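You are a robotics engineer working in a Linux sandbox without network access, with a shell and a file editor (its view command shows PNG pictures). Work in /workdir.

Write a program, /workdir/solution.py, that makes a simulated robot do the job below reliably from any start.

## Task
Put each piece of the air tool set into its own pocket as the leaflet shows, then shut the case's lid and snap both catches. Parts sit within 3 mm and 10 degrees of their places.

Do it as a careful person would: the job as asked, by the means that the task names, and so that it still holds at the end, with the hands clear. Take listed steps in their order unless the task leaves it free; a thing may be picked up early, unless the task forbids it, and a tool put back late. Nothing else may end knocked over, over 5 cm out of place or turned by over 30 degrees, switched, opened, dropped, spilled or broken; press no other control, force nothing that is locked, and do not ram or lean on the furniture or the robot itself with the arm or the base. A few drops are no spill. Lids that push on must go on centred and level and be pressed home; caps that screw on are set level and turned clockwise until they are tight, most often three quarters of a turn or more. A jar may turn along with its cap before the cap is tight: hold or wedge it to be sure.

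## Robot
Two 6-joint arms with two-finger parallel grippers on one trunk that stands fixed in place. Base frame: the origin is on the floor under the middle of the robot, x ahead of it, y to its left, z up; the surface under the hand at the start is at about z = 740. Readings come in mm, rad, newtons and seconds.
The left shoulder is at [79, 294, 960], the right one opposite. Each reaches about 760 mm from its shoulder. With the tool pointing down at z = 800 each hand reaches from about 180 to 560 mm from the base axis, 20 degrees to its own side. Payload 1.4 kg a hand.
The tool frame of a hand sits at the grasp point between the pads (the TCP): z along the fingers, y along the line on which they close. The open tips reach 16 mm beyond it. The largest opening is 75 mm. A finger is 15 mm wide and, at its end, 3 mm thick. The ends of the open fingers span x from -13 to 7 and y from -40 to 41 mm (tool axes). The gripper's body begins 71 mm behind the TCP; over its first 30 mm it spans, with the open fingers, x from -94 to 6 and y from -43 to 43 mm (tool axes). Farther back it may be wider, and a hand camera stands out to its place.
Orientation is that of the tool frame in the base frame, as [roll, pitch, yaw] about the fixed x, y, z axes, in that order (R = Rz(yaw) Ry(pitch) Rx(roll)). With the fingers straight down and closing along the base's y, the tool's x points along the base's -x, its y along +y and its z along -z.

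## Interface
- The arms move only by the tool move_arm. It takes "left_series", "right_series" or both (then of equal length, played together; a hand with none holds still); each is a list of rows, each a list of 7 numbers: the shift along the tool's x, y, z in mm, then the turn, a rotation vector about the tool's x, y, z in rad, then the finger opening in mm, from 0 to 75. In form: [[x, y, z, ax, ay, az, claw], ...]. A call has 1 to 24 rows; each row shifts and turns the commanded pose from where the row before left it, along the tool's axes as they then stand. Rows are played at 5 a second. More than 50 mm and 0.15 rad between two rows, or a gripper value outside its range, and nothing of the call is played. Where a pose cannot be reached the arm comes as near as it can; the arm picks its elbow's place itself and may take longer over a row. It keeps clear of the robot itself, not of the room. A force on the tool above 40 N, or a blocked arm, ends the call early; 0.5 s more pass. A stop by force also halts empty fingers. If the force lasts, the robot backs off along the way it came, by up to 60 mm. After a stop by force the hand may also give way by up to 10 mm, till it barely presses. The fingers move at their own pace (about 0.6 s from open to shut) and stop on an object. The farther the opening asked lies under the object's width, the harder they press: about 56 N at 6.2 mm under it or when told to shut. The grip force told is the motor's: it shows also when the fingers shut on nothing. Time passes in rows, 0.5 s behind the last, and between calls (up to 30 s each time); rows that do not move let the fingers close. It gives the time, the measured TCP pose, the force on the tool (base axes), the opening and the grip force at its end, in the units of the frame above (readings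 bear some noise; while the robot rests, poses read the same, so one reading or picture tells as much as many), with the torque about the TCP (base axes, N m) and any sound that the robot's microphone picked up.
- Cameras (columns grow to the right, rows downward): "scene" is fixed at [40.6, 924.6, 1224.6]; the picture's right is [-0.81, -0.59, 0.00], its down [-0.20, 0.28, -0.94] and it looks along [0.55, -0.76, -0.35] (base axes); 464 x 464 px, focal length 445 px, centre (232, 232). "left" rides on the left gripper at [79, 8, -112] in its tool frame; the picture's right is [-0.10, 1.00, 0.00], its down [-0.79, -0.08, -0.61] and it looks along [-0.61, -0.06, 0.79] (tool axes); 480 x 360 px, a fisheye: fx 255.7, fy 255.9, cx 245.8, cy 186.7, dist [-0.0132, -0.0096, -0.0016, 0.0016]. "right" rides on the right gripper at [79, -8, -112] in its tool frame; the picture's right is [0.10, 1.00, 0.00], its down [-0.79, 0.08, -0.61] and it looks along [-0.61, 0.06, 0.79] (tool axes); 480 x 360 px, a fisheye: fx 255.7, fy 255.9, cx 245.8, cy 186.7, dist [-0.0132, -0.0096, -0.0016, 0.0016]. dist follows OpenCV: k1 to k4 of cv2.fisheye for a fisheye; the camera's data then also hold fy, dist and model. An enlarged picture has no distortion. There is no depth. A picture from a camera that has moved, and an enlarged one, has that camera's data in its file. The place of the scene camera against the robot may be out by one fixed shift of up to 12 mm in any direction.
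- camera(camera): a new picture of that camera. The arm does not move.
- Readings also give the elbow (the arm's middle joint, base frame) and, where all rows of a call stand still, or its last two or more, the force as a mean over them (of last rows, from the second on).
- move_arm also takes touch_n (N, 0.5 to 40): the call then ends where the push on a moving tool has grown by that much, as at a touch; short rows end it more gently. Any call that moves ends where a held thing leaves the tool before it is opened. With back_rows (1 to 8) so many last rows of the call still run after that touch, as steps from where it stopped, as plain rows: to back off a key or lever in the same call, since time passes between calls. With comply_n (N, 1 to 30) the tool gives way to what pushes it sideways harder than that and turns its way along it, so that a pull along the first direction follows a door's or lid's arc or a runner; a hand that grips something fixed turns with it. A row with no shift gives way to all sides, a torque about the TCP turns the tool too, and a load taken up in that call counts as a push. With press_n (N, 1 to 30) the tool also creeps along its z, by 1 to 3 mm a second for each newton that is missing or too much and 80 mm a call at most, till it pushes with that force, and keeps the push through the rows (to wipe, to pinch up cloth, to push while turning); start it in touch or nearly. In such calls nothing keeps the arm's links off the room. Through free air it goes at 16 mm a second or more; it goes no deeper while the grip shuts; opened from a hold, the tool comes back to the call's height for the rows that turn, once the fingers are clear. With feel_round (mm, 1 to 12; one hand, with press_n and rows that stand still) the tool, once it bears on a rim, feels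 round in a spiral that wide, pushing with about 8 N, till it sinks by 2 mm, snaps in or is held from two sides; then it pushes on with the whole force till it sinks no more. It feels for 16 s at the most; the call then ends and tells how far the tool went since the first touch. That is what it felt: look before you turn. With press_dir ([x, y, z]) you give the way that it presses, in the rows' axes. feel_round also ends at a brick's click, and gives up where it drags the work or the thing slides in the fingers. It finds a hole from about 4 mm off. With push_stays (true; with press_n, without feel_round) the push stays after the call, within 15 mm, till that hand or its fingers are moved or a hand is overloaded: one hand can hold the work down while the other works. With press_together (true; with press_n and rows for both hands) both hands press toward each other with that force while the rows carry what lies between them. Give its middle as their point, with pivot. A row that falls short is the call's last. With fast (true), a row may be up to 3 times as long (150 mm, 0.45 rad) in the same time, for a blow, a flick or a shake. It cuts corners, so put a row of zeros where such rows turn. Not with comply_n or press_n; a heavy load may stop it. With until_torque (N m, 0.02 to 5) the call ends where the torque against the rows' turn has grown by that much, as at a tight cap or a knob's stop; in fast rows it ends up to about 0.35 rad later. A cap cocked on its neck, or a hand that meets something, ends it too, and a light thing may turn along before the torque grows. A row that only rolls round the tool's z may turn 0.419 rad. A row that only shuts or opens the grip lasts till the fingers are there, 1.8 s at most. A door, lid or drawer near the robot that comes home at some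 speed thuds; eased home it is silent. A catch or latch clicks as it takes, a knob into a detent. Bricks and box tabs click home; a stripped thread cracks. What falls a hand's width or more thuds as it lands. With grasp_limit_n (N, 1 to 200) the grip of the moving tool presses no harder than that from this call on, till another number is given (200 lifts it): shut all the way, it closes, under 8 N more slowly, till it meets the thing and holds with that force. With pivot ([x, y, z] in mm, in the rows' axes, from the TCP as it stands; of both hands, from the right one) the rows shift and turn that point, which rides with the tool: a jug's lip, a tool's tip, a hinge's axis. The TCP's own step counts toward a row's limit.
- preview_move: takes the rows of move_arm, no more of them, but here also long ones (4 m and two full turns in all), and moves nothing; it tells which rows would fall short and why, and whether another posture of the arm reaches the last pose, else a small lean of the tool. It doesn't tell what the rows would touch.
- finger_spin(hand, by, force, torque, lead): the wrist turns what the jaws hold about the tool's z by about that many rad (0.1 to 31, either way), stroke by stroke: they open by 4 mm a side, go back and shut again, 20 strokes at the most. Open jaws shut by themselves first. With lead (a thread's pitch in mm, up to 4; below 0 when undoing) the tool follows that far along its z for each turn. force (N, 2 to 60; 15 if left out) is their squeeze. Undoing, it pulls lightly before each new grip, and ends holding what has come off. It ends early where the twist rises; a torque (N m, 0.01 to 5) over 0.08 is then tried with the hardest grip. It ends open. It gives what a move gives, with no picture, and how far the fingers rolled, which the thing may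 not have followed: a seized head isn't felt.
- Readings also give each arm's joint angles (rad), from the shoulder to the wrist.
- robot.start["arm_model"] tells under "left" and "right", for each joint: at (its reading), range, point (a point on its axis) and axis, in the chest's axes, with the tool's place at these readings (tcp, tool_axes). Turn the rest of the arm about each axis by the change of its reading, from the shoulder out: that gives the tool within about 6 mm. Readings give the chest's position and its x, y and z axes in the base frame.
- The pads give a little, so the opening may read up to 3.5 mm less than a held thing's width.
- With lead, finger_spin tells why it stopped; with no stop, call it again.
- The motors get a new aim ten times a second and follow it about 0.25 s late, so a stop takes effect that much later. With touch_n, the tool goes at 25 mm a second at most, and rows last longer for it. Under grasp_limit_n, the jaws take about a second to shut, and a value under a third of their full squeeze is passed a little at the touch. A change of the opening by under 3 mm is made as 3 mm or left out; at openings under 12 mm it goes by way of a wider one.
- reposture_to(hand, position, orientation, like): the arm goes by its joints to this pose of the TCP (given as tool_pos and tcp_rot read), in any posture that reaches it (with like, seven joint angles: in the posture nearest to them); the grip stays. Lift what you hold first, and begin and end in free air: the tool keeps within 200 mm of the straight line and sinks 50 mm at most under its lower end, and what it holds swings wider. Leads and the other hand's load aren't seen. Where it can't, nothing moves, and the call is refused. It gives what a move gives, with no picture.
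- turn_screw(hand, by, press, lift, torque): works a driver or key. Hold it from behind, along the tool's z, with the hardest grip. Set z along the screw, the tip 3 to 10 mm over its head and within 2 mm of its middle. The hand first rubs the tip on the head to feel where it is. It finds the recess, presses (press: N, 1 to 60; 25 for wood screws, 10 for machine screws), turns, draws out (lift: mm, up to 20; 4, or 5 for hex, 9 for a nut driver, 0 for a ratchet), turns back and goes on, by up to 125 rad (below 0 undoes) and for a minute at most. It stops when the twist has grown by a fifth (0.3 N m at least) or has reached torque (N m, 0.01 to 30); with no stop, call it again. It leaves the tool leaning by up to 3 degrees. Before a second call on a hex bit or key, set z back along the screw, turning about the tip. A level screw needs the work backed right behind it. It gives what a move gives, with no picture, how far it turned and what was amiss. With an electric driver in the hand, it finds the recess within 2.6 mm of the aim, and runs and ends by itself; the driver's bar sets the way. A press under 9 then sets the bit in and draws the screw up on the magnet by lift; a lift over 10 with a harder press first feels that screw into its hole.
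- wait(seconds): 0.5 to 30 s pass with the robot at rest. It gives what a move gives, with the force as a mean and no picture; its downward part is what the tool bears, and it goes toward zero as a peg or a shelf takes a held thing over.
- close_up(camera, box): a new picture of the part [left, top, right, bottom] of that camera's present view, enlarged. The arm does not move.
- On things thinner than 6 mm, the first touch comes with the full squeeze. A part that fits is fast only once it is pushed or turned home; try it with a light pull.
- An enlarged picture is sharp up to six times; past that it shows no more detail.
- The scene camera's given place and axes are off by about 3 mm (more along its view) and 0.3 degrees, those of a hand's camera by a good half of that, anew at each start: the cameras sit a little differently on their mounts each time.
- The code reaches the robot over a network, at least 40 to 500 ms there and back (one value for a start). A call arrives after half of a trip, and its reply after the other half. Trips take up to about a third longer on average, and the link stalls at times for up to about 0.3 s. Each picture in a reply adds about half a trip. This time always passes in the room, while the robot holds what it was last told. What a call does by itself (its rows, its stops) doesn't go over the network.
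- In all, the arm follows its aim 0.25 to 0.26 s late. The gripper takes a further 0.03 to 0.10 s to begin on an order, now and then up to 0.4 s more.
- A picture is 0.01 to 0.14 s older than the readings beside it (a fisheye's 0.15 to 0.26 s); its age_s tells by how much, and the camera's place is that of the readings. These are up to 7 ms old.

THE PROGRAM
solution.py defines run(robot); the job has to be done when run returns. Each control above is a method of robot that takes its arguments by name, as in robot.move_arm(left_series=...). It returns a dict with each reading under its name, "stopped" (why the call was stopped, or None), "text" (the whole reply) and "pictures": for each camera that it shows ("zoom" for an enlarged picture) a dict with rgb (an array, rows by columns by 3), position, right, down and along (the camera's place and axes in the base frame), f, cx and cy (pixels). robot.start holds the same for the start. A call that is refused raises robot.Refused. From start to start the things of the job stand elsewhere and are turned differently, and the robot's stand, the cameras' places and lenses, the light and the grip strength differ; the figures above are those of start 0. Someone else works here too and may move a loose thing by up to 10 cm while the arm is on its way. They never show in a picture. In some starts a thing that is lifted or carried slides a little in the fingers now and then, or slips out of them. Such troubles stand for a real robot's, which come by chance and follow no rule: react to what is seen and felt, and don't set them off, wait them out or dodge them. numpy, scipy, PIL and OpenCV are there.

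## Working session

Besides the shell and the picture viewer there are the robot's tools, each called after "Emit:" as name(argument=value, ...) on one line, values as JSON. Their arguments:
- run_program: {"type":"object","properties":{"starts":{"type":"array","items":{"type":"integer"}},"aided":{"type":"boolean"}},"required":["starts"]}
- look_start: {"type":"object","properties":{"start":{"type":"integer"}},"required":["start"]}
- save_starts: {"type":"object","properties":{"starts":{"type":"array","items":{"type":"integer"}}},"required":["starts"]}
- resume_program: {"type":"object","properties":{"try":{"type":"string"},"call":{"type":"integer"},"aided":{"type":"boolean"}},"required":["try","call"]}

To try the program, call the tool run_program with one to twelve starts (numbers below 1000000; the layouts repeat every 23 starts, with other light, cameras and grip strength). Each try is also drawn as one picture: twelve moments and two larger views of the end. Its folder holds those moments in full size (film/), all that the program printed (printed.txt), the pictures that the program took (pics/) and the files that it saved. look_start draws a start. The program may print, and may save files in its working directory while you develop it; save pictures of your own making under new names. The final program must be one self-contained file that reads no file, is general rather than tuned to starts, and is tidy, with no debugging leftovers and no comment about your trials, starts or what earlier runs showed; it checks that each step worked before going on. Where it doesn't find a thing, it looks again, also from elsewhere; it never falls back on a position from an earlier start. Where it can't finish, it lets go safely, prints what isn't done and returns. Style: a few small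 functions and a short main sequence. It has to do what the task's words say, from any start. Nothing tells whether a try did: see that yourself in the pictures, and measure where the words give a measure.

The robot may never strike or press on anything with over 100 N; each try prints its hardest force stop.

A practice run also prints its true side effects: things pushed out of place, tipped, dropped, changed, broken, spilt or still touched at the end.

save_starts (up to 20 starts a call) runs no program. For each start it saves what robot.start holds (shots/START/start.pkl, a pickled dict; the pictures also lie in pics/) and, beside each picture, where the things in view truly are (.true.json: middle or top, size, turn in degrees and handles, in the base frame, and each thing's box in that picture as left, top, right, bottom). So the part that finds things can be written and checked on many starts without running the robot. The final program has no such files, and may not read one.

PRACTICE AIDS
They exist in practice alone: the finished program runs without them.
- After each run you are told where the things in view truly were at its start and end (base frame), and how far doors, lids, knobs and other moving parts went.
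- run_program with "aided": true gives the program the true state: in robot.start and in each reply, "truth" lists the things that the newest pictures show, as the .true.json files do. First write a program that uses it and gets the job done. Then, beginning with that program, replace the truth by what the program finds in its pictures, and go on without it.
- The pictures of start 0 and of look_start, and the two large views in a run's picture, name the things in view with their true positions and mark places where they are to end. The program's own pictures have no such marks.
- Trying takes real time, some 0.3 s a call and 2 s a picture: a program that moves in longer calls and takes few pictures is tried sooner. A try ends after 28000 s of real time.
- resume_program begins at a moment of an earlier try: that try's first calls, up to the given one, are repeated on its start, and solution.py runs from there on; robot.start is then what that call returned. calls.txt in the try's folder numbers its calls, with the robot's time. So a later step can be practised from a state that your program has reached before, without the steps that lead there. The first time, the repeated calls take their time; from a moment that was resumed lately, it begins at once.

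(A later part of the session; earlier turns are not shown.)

```bash
cd /workdir; cat src/g_grasp.py src/h_handle.py
```

```text
# ---------------------------------------------------------------- planning a grasp

PINCH = np.array([-2.5, 0, 11])     # the spot between the fingertips that a part is held by, in the tool frame
PITCH_COSTS = {0: 0, -15: 0.3, -28: 1, 15: 1.2, -37: 2, -44: 3, 25: 3, -50: 4, 32: 5,
               **{pitch: -0.5 * pitch - 21.5 for pitch in np.arange(-53, -67, -1.5)}}
EASY = 9                            # the highest cost of a transfer that is fine enough for a pocket

# Where a part can be taken, the best first: into its pocket, or onto the table with a lean. A fussy way ends only
# where the next step is easy.
POCKET = 'pocket'
WAYS = [POCKET, *itertools.product((0, 90, 180), (True, False))]


def lowest_tip(T, gap):
    return np.min(FINGER[0] @ (T[2, :3] * (1, 0, 1)) - (FINGER[0][:, 1] + gap / 2) * abs(T[2, 1])) + T[2, 3]


@dataclass(eq=False)
class Grasp:
    arm: Arm
    kind: Kind
    hold: np.ndarray    # the tool's pose in the part's frame
    width: float
    opening: float
    margin: float = 0.5     # the room that the hand keeps when it puts the part down

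    def lift(self, place):
        """How far the hand has to rise from the part at a place for the fingertips to be well clear of it."""
        return apply(place, self.kind.shape.points)[:, 2].max() - lowest_tip(place @ self.hold, 0) + 22

    def above(self, place):
        return raised(place @ self.hold, self.lift(place))


def strain(arm, T):
    """How awkward it is for an arm to go down to a pose; infinite where it cannot."""
    belly = np.min(BULK @ T[2, :3]) + T[2, 3] - TABLE
    if belly < 0.5 or arm.room(q := arm.inverse(T)) < 0.03:
        return np.inf
    room = min(arm.room(q), arm.room(arm.inverse(raised(T, 58))))
    posture = 4 * max(0.9 - q[2], 0) + 0.3 * (abs(q[5]) + abs(q[4] - np.pi / 2))
    return 0.15 / room + posture + max(9 - belly, 0) if room > 0.03 else np.inf


def grasps(site, part):
    """The (cost, grasp) within reach for a part where it lies, the easiest first."""
    options, floor = [], max(apply(part.pose, part.kind.shape.points)[:, 2].min(), site.floor(part.middle) - 1.5)
    for frame, width, opening, cost in part.kind.grips:
        contact = part.pose @ frame @ pose(Z * 5)
        roll = np.degrees(np.arcsin(np.clip(contact[2, 0], -1, 1)))
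        for side, (pitch, extra) in itertools.product((1, -1) if abs(roll) < 35 else (), PITCH_COSTS.items()):
            T = hand(contact[:3, 3], heading(contact) + 90 * side, pitch, -roll * side) @ pose(-PINCH)
            T = raised(T, contact[2, 3] - 5 - lowest_tip(T, 0))
            short = max(floor + 3 - lowest_tip(T, opening), 0)
            T = raised(T, short)
            options += [(cost + extra + abs(roll) / 10 + short + strain(arm, T) + site.whim(),
                         Grasp(arm, part.kind, inv(part.pose) @ T, width, opening))
                        for arm in site.free_arms() if short < 4.5]
    return sorted((option for option in options if option[0] < np.inf), key=merit_of)


def can_lower(site, part, grasp, place, margin):
    """Whether the hand is clear of everything on its way down to the part at a place."""
    arm, T, boxes = grasp.arm, place @ grasp.hold, site.boxes(grasp.arm, [part, 'idle arm', 'table'])
    return all(clearance(arm, arm.inverse(raised(T, up)), boxes, grasp.opening) > need
               for up, need in ((0, margin), (12, margin + 2), (grasp.lift(place), margin + 6)))


def can_take(site, part, grasp, give=0):
    fingers = apply(grasp.hold, np.vstack(both_fingers(FINGER_SKIN, grasp.opening)))
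    margin = (2 if part.stands else 0.5) - give
    return part.kind.shape.apart(fingers) > 2 and can_lower(site, part, grasp, part.pose, margin)


def best_place(site, part, grasp, places, limit, suits=lambda place: True):
    """The easiest (cost, place) under the limit at which a grasp can put a part down, or None."""
    options = [(extra + 1.5 * strain(grasp.arm, place @ grasp.hold), place) for extra, place in places]
    options = sorted((option for option in options if option[0] < limit), key=merit_of)
    return next((o for o in options if can_lower(site, part, grasp, o[1], grasp.margin) and suits(o[1])), None)


def pocket_places(site, grasp):
    """The (cost, pose) of a part as deep in a free pocket of its kind as the fingers can take it."""
    kind, tips = grasp.kind, lowest_tip(grasp.hold, grasp.opening)
    seat = raised(site.case @ site.free_seats(kind)[0], max(kind.depth + 0.8 - tips, 0))
    return [(0, seat @ turned(Z, yaw)) for yaw in np.arange(0, 360, kind.period or 20) if tips > 3.8]


def table_spots(site, part, arm, boxes):
    """The (cost, frame) of free spots of the table near an arm, in all headings."""
    bearing = np.vstack([apply(site.case, TRAY.points)[:, :2], *site.standing])
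    low, high = bearing.min(0) + max(part.kind.radius - 35, 0), bearing.max(0)
    grid = block(np.arange(max(low[0], 280), min(high[0], 570), 45), np.arange(30, 520, 55) * arm.sign, [TABLE])
    crowding = lambda spot: 6 * np.exp(-gap_to(boxes, spot[None] + Z * 10, part.kind.radius) / 30)
    spots = [(norm(spot - part.middle) / 200 + crowding(spot) + site.whim() / 2, spot)
             for spot in grid if low[1] < spot[1] < high[1]]
    return [(cost, pose(spot) @ turned(Z, yaw))
            for cost, spot in sorted(spots, key=merit_of)[:6] for yaw in range(0, 360, 30)]


def table_chooser(site, part, lean, fussy):
    later = site.supposing(0, lid=LID_OPEN, holder=None, loose=[other for other in site.loose if other is not part])
    now_and_later = (state.boxes(site.free_arms()[0], [part, 'idle arm', 'table']) for state in (site, later))
    kind, boxes, known = part.kind, [np.concatenate(column) for column in zip(*now_and_later)], {}
    spots = {arm: table_spots(later, part, arm, boxes) for arm in site.free_arms()}
    slants = part.lean > lean == 0 and kind.shape.high[2] < 25      # a flat part settles from a slant by itself
    angles = (0, 15, -15, 30, -30) if slants else (90, -90) if lean == 90 else (lean,)

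    def suits(place):
        moved = laid_down(kind, place, 45)
        key = (*moved.middle.round(), *moved.pose[:2, 2].round(1), round(heading(moved.pose)) % (kind.period or 1))
        if key not in known:
            known[key] = gap_to(boxes, apply(place, kind.skin)) > 12 and (
                not fussy or best_grasp(later, moved, (lean - 90, False) if lean else POCKET, EASY - 2))
        return known[key]

    def choose(grasp, limit):
        across = heading(grasp.hold @ turned(Z, 90)) if lean or part.lean else 0
        stances = [(abs(abs(angle) - lean) / 7, kind.resting(turned(X, angle) @ turned(Z, -across)))
                   for angle in angles]
        places = [(cost + extra, spot @ stance) for cost, spot in spots[grasp.arm] for extra, stance in stances]
        return best_place(site, part, grasp, places, limit, suits)

    return choose


def chooser(site, part, way):
    """A function that gives, for a grasp and a limit, the best (cost, place) at the end of a way, or None."""
    if way == POCKET:
        return lambda grasp, limit: best_place(site, part, grasp, pocket_places(site, grasp), limit)
    return table_chooser(site, part, *way)


def best_grasp(site, part, way, easy=EASY):
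    """The easiest grasp that takes a part along a way, or None."""
    lean, limit = (0, easy) if way == POCKET else (way[0], np.inf)
    if not 0 <= part.lean - lean <= (0 if way == POCKET else 90):
        return None
    best, choose = None, chooser(site, part, way)
    for cost, grasp in grasps(site, part):
        option = cost + 0.5 < limit and can_take(site, part, grasp) and choose(grasp, limit - cost)
        if option:
            best, limit = grasp, cost + option[0] - 0.5
    return best

# ---------------------------------------------------------------- picking up and putting down

def regrip_fits(view, arm):
    """Fits of the load to a picture, from ever wilder guesses of how it may have shifted and turned in the jaws."""
    kind, across = arm.load.kind, heading(inv(arm.grip) @ turned(Z, 90))
    turns = [(0, 0, 0)] + [axis * angle for axis in (Y, Z) for angle in (-0.2, 0.2, -0.4, 0.4)]
    for shift, turn in itertools.product((0 * X, -5 * X, 5 * X, 5 * Z), turns):
        guess = arm.tool @ pose(PINCH + shift, turn) @ pose(-PINCH) @ arm.grip
        yield fit(view, kind.shape, guess, (0.7, 3, 3, 2, 0.3, 4 if kind.period else 0.1), SPANS, across)


def see_load(arm, border=12, fresh=False):
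    """Measure how the part lies in the jaws. Gives the view. A grip that is not fresh is kept unless it shows wrong."""
    part, shape, held, met = arm.load, arm.load.kind.shape, arm.tool @ arm.grip, 0
    view = arm.look(apply(held, shape.middle), part.kind.radius + border)
    bare = View(view.picture, view.camera, view.screens[:1])
    if not fresh:
        met = fit(bare, shape, held, [0.12] * 6, (1, 0.5))[1]
        slid = fit(bare, shape, held, (0.12, 0.12, 3, 2, 0.3, 0.3), SPANS, heading(inv(arm.grip) @ turned(Z, 90)))
        held, met = slid if slid[1] > met + 0.12 else (held, met)
    if met < 0.6:
        met = max(met + 0.2, 0.5)
        for found in regrip_fits(bare, arm):
            held, met = max((held, met), found, key=lambda entry: entry[1])
            if found[1] > 0.75:
                break
    part.pose, arm.grip = held, inv(arm.tool) @ held
    view.screens[1] = (shape, held)
    return view


def pick(site, part, grasp):
    """From above a part, take it and lift it clear."""
    arm, lift = grasp.arm, grasp.lift(part.pose)
    arm.opening = grasp.opening
    arm.line(raised(part.pose @ grasp.hold, lift - 8), 10, still=1)
    seen, met = track(look_at_part(site, arm, part, 20), part)
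    T = (seen if met > 0.55 else part.pose) @ grasp.hold
    aim = raised(T, arm.sinks)
    if arm.lower(aim, touch_n=18) and distance(arm.tool, aim) > 3:
        arm.line(raised(T, lift))
        raise Trouble(f'the fingers met something on their way to the {part.kind.name}')
    arm.jaws(0, grasp_limit_n=40)
    if not -4 < arm.gap - grasp.width < 8:
        arm.jaws(grasp.opening)
        arm.line(raised(T, lift))
        raise Trouble(f'the jaws missed the {part.kind.name}')
    site.loose.remove(part)
    arm.load, arm.grasp = part, replace(grasp, width=arm.gap)
    arm.grip = pose((inv(arm.tool) @ aim)[:3, 3] * (1, 0, 1)) @ inv(grasp.hold)
    arm.line(raised(T, 18), 6, still=1)
    see_load(arm, fresh=True)
    arm.sinks += np.clip(0.4 * (part.pose @ grasp.hold - arm.tool)[2, 3], -1, 1)


def fetch(site, part, grasp):
    """Look at a part from close by and pick it up. Gives False where it lies so that the grasp no longer suits."""
    arm = grasp.arm
    site.handled.append(part)
    site.stalls += 1
    bearable = strain(arm, part.pose @ grasp.hold) + 1 + site.stalls
    for _ in range(2):
        arm.opening = min(grasp.opening + 15, 75)
        travel(site, arm, grasp.above(part.pose))
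        if not (look_again(site, arm, part) and strain(arm, part.pose @ grasp.hold) < bearable
                and can_take(site, part, grasp, 5)):
            return False
        if distance(arm.tool, grasp.above(part.pose)) < 20:
            break
    pick(site, part, grasp)
    return True


def release(arm):
    """Open the jaws and draw the hand up. Gives the part."""
    part, arm.load, opening = arm.load, None, min(arm.grasp.width + 9, arm.grasp.opening)
    arm.jaws(opening)
    for _ in range(5):
        if arm.gap < opening - 2:       # wedged in a pocket, the fingers would lift the case
            arm.jaws(0)
            arm.nudge(3 * Z)
            arm.jaws(opening)
    arm.line(raised(arm.tool, arm.grasp.lift(arm.tool @ arm.grip) + 5), 8, still=1)
    return part


def set_down(site, arm, place):
    """Stand the load on the table."""
    travel(site, arm, raised(place @ inv(arm.grip), 20))
    see_load(arm)
    arm.line(raised(place @ inv(arm.grip), -2), 2.5, still=1)
    site.loose.append(laid_down(release(arm).kind, place, 45))


def sight_case(site, view):
    """The case's pose as the arm that took the picture has to aim at it."""
    view.screens += [(part.kind.shape, part.pose) for part in site.packed]
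    case, met = fit_case(view, site.case, (5, 3, 2, 1, 0.7, 0.5))
    if met < 0.52 or distance(case, site.case) > 12:
        raise Trouble('the case is not where it was')
    return case


def press_in(site, arm, place):
    """Look how far the load has sunk, and press on while it gives. Gives the eye, the case and the load's height."""
    shape, last = arm.load.kind.shape, 0
    while True:
        view = arm.look(apply(site.case @ place, shape.middle), arm.load.kind.radius + 50)
        case = sight_case(site, view)
        height = (inv(case) @ arm.tool @ arm.grip)[2, 3]
        if not place[2, 3] + 1.5 < height < last - 1.3:
            return view.eye, case, height
        arm.line(raised(arm.tool, max(place[2, 3] - height - 2, -10)), 2, still=1)
        last = height


def insert(site, arm, place):
    """Set the load into its pocket. Each miss tells how far the joints' friction and the eye for depth mislead."""
    kind, place, bias = arm.load.kind, inv(site.case) @ place, np.zeros(6)
    depth = -place[2, 3]
    enough = max(0.7 * depth, 3 + kind.radius / 70)     # a long part can sink some way with one end on the rim
    travel(site, arm, raised(site.case @ place @ inv(arm.grip), depth + 15))
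    for attempt in range(14):
        goal = place @ pose((*circle(attempt // 5 * 0.8, sides=5)[2 * attempt % 5], 0))     # later ones feel round
        aim = sight_case(site, see_load(arm, 50)) @ goal @ pose(bias[:3], bias[3:]) @ inv(arm.grip)
        arm.follow([arm.inverse(raised(aim, depth + up)) for up in (9, -min(depth + 3, 7))], 2, still=1)
        eye, case, height = press_in(site, arm, place)
        if height < -enough:
            break
        if height < -2.1:       # the fingers may bear on the foam: sinking as far once more will do
            enough = max(0.7 * depth - 0.6, 2)
        else:                   # it bears on the rim, so its true height is nil
            foot = arm.tool @ arm.grip
            arm.grip = inv(arm.tool) @ pose(0.7 * np.clip(height, -1.3, 1.5) * unit(foot[:3, 3] - eye)) @ foot
        bias -= 0.35 * np.clip(twist(inv(case @ goal) @ arm.tool @ arm.grip), -2.5, 2.5) * (1, 1, 0, 0, 0, 1)
        arm.line(raised(arm.tool, 16 - min(height, 0)), 6, still=1)
    else:
        raise Trouble(f'the {kind.name} does not go into its pocket')
    for step in range(8):       # the fingers have to open above the foam
        short = 1.5 - lowest_tip(inv(case) @ arm.tool, arm.gap)
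        if short > 1.3:
            arm.nudge(Z * min(short, 2)) if step else arm.line(raised(arm.tool, short), 1.5, still=1)
    part = release(arm)
    part.seat = raised(place, depth - kind.depth)
    part.pose = site.case @ part.seat
    site.packed.append(part)
```

```bash
cd /workdir; cat src/i_lid.py src/j_main.py
```

```text
# ---------------------------------------------------------------- the lid and its catches

TAB_PINCH = 12      # newtons, light enough for the tab to pivot
AJAR = 8            # degrees


def lid_strain(site, arm):
    """How awkward it is for an arm to swing the lid by its tab; infinite where it cannot."""
    room = min(arm.room(arm.inverse(site.tab_pose(angle))) for angle in np.linspace(0, LID_OPEN, 10))
    return 1 / room if room > 0.02 else np.inf


def lid_arms(site):
    return sorted(site.arms, key=lambda arm: lid_strain(site, arm))


def sight_tab(site, arm):
    """How far the tab shows from where the arm expects it."""
    lid = site.case @ lid_frame(site.lid)
    view = arm.look(apply(lid, TAB), 45)
    seen, met = max((fit(view, TAB_AND_RIM, lid @ pose(shift), (2, 2, 1, 0.5, 0.5, 1.5), (4, *SPANS))
                     for shift in block((-5, 0, 5), (-4, 4), (-2, 3))), key=lambda entry: entry[1])
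    return np.clip(apply(seen, TAB) - apply(lid, TAB), -8, 8) * (met > 0.75)


def take_lid(site, arm):
    arm.opening, site.tab_miss = 75, 0
    relocate_case(site, arm)
    T = site.tab_pose(site.lid)
    travel(site, arm, T @ pose(Z * -35))
    site.tab_miss = sight_tab(site, arm)
    T = pose(site.tab_miss) @ T
    for aim in (T, T @ pose((3, 0, 6))):        # a stretched arm tends to end high and short
        arm.line(aim, 6, still=1)
        for _ in range(2):
            if distance(arm.tool, aim) > 3:
                arm.nudge(0.8 * (aim - arm.tool)[:3, 3])
        arm.jaws(0, grasp_limit_n=TAB_PINCH)
        if abs(arm.gap - TAB_WIDTH) < 4:
            site.holder = arm
            return
        arm.jaws(75)
    arm.line(T @ pose(Z * -35), 8)
    raise Trouble('the jaws missed the tab of the lid')


def check_tab(arm):
    if arm.gap < TAB_WIDTH - 6:
        raise Trouble('the tab of the lid slipped out of the jaws')


def swing_lid(site, angle):
    """Swing the held lid to an angle; the last of its way down is slow."""
    if angle < AJAR < site.lid:
        swing_lid(site, AJAR)
    arm, angles = site.holder, np.linspace(site.lid, angle, 15)
    park(site, site.other(arm))
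    stopped = arm.follow([arm.inverse(site.tab_pose(a)) for a in angles[1:]], 2.5 if angle < AJAR else 12, still=1)
    site.lid = max(min(angles, key=lambda a: distance(site.tab_pose(a), arm.tool)) if stopped else angle, 0)
    check(stopped)
    check_tab(arm)


def can_draw(site, arm, way):
    """Whether an arm can still work the lid with the case drawn that far, and nothing lies in the way."""
    trial = site.supposing(way)
    passed = [blend(site.case, trial.case, step / 8) for step in range(1, 9)]
    return way == site.drawn or (
        trial.case[0, 3] > 400 and lid_strain(trial, arm) < np.inf
        and all(TRAY.apart(apply(inv(case) @ part.pose, part.kind.skin)) > 3 for case in passed for part in site.loose))


def haul(arm, goal):
    """Drag what the jaws hold toward a pose, with the jaws kept level and as far as the arm can go; then ease off."""
    for _ in range(20):
        lag, twisted = apply(goal, PINCH) - apply(arm.tool, PINCH), twist(inv(arm.tool) @ goal)[3:] * (1, 0, 1)
        if norm(lag[:2]) < 6 or arm.nudge(np.clip(0.7 * lag, -10, 10), 0.7 * twisted):
            break
    arm.run(list(np.linspace(arm.command, arm.motors, 12)), still=1)


def draw_case(site, way):
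    """Slide the case by the tab of its lid till it is drawn that far; 0 puts it back in its place."""
    arm, trial = site.holder, replace(site.supposing(way), steep=True)
    if way == site.drawn or not can_draw(site, arm, way):
        return
    swing_lid(site, AJAR)       # the soft arm dips as it pushes, and must not bear down on the case
    arm.jaws(0, grasp_limit_n=40)
    site.drawn, site.steep, goal = max(way, site.drawn), True, trial.tab_pose(AJAR)
    if way:
        arm.line(goal, 4, still=2)
    haul(arm, goal)
    check_tab(arm)
    site.drawn = way
    site.move_case(pose((apply(arm.tool, PINCH) - apply(goal, PINCH)) * (1, 1, 0)) @ trial.case)
    check(arm.line(site.tab_pose(AJAR), 6, grasp_limit_n=TAB_PINCH))


def leave_lid(site):
    arm, site.holder, site.steep = site.holder, None, bool(site.drawn)
    arm.jaws(75)
    arm.line(arm.tool @ pose(Z * -35) if site.lid else pose((-10, 0, 45)) @ arm.tool, 8)


def open_lid(site):
    draw_case(site, 0)
    swing_lid(site, LID_OPEN)
    leave_lid(site)


def shut_lid(site):
    if site.lid:
        take_lid(site, lid_arms(site)[0])
        draw_case(site, 0)
        swing_lid(site, -2.5)
        leave_lid(site)


def snap(site, arm, catch):
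    """Push a catch's lever up and home with the flat of the shut fingers."""
    shut_lid(site)
    relocate_case(site, arm)
    if site.lid:
        raise Trouble('the lid is not shut')
    fingers = turned(Y, -np.interp(site.case[0, 3], (410, 460), (28, 38))) @ hand((0, 0, 0), -90 * arm.sign)
    at = lambda x, z: site.case @ catch @ pose((x, 0, z)) @ fingers @ pose((1, 0, -16))
    arm.jaws(0)
    travel(site, arm, at(-45, 40))
    arm.lower(at(-45, 7))
    arm.follow([arm.inverse(at(x, z)) for x, z in ((-28, 8), (-17, 14), (-4, 21))], 4, still=2)
    for _ in range(4):
        if not arm.clicked:
            arm.nudge(4 * site.case[:3, 0])
    snapped = arm.clicked
    arm.line(at(-30, 55), 8)
    arm.opening = 75
    if not snapped:
        raise Trouble('a catch did not click')

# ---------------------------------------------------------------- the job

def put_away(site, arm, way):
    """Put the load down at the end of a way, or of the next best one that the grip allows."""
    part = arm.load
    for way, margin in itertools.product(WAYS[WAYS.index(way):], (0.5, -2)):
        option = chooser(site, part, way)(replace(arm.grasp, hold=inv(arm.grip), margin=margin), np.inf)
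        if option and way == POCKET:
            insert(site, arm, option[1])
            arm.jaws(75)
            return confirm(site, arm, part)
        if option:
            return set_down(site, arm, option[1])
    raise Trouble(f'no place to put the {part.kind.name} down')


def transfer(site, parts, ways):
    """Move one of the parts along the best of the ways that any can take. Gives whether there was such a way."""
    for way, part in itertools.product(ways, parts):
        grasp = best_grasp(site, part, way)
        if grasp:
            if fetch(site, part, grasp):
                put_away(site, grasp.arm, way)
            return True
    return False


def within_reach(site, part):
    return any(can_take(site, part, grasp) for _, grasp in grasps(site, part))


def way_out(site, part, holders):
    """How to get at a part behind the case with some reach to spare: (holder, lid angle, draw, way), or None."""
    best, least = None, np.inf
    for (angle, draw), way, holder in itertools.product(((15, 0), (2, 0), (2, 40), (2, 80)), WAYS[1:3], holders):
        trial = site.supposing(draw, lid=angle, holder=holder)
        grasp = least > 3 and can_draw(site, holder, draw) and best_grasp(trial, part, way)
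        if grasp and (cost := strain(grasp.arm, part.pose @ grasp.hold) + site.whim()) < least - 0.5:
            best, least = (holder, angle, draw, way), cost
    return best


def fetch_from_behind(site, part):
    """With the lid lowered by one hand, let the other bring out a part and all others that the lid is in the way of.

    Gives whether that may help.
    """
    plan = way_out(site, part, lid_arms(site)[::-1 if site.stalls % 2 else 1])
    if not plan:
        return False
    blocked = [other for other in site.loose if other is not part and not within_reach(site, other)]
    take_lid(site, plan[0])
    for _ in range(3):
        holder, angle, draw, way = plan
        draw_case(site, draw)
        swing_lid(site, angle)
        transfer(site, [part], [way])
        plan = part in site.loose and way_out(site, part, [holder])
        if not plan:
            break
    for other in blocked * 2:
        if other in site.loose:
            transfer(site, [other], [way])
    open_lid(site)
    relocate_case(site, holder)
    return True


def peek(site):
    take_lid(site, lid_arms(site)[0])
    swing_lid(site, 15)
    look_behind(site, site.other(site.holder))
    open_lid(site)


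def search(site, kind):
    """Look for a missing part: round where it last was, then standing anywhere, then lying anywhere."""
    missing, tiles = site.missing(kind), block((300, 480, 660), range(-540, 541, 180), [TABLE + 10])
    steps = [lambda: survey(site, -150), lambda: peek(site), lambda: survey(site, 100), lambda: hunt(site, kind, tiles)]
    lost = [part for part in site.handled if part.kind is kind and part not in site.loose + site.packed]
    if lost:
        last = np.array([*lost[-1].middle[:2], site.floor(lost[-1].middle) + 8])
        foam = apply(site.case, block((-55, 0, 55), (-105, -35, 35, 105), [8]))
        near, foam = (sorted(points, key=lambda point: norm(point - last)) for points in (tiles, foam))
        steps = [lambda: inspect(site, kind, last), lambda: hunt(site, kind, [last, *near[:4]]),
                 lambda: any(inspect(site, kind, spot) for spot in foam if norm(spot - last) < 200),
                 lambda: hunt(site, kind, near[4:9]), *steps]
    for step in steps:
        step()
        if site.missing(kind) < missing:
            site.handled = [part for part in site.handled if part not in lost[-1:]]
            return
    raise Trouble(f'the {kind.name} was not found')


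def advance(site, kind):
    """Bring a part of the kind into its pocket, or one step nearer to it."""
    if site.missing(kind):
        return search(site, kind)
    parts = [part for part in site.loose if part.kind is kind]
    parts = [part for part in parts if not part.stands] or parts
    part = parts[0]
    crowd = [other for other in site.loose
             if other is not part and norm(other.middle - part.middle) < kind.radius + other.kind.radius + 25]
    if not (transfer(site, parts, WAYS) or part.stands and fetch_from_behind(site, part)
            or transfer(site, crowd, WAYS[1:])):
        inward = unit((site.nearest_arm(part.middle).base - part.middle) * (1, 1, 0))
        part.pose = pose(6 * inward) @ part.pose        # from close by it may look nearer


def pack(site, kind):
    for _ in range(6 + 4 * len(kind.seats)):
        if site.counts()[kind]:
            advance(site, kind)
    if site.counts()[kind]:
        raise Trouble(f'the {kind.name} cannot be brought to its pocket')


def pack_again(site):
    """Look at every pocket, and put right what has come out of place."""
    review(site)
    for kind in KINDS:
        pack(site, kind)


def recover(site):
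    """Get the hands clear and empty, the case's place known and, while there is more to pack, the lid open."""
    if site.holder and site.holder.gap < TAB_WIDTH - 6:
        leave_lid(site)
        site.lid = LID_OPEN
    for arm in site.free_arms():
        if arm.tool[2, 3] < TABLE + 120:
            arm.line(raised(arm.tool, 50), 8)
    if not site.holder:
        relocate_case(site, min(site.arms, key=lambda arm: distance(arm.tool, site.case)))
    for arm in site.arms:
        if arm.load:
            put_away(site, arm, WAYS[1])
    if not site.holder and not site.lid and any(site.counts().values()):
        take_lid(site, lid_arms(site)[0])
    if site.holder:
        open_lid(site)


def insist(site, step, *args):
    """Do a step, trying again after trouble. Gives whether it is done."""
    for attempt in range(7):
        try:
            if attempt and site.home is not None:
                recover(site)
            step(site, *args)
            return True
        except Trouble as trouble:
            print(f'Setback: {trouble}.')
    return False


def withdraw(site):
    """Let go of everything and take the hands away, as far as that can be done."""
    with contextlib.suppress(Trouble):
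        if site.holder or any(arm.load for arm in site.arms):
            recover(site)
    for arm in site.arms:
        with contextlib.suppress(Trouble):
            if arm.load:
                arm.line(raised(arm.tool, TABLE - arm.tool[2, 3]), 5, touch_n=15)
                release(arm)
            if arm is site.holder:
                leave_lid(site)
            if site.case is not None:
                park(site, arm)


def run(robot):
    site = Site([Arm(robot, side) for side in ('left', 'right')])
    steps = [('find the case', calibrate), ('find the parts', survey),
             *((f'pack the {kind.name}', pack, kind) for kind in KINDS),
             ('check the pockets', pack_again), ('shut the lid', shut_lid),
             *((f'snap the {arm.side} catch', snap, arm, catch) for arm, catch in zip(site.arms, CATCHES))]
    while steps and insist(site, *steps[0][1:]):
        del steps[0]
    withdraw(site)
    print('Not done: ' + ', '.join(step[0] for step in steps) if steps else 'The case is packed, shut and snapped.')
```

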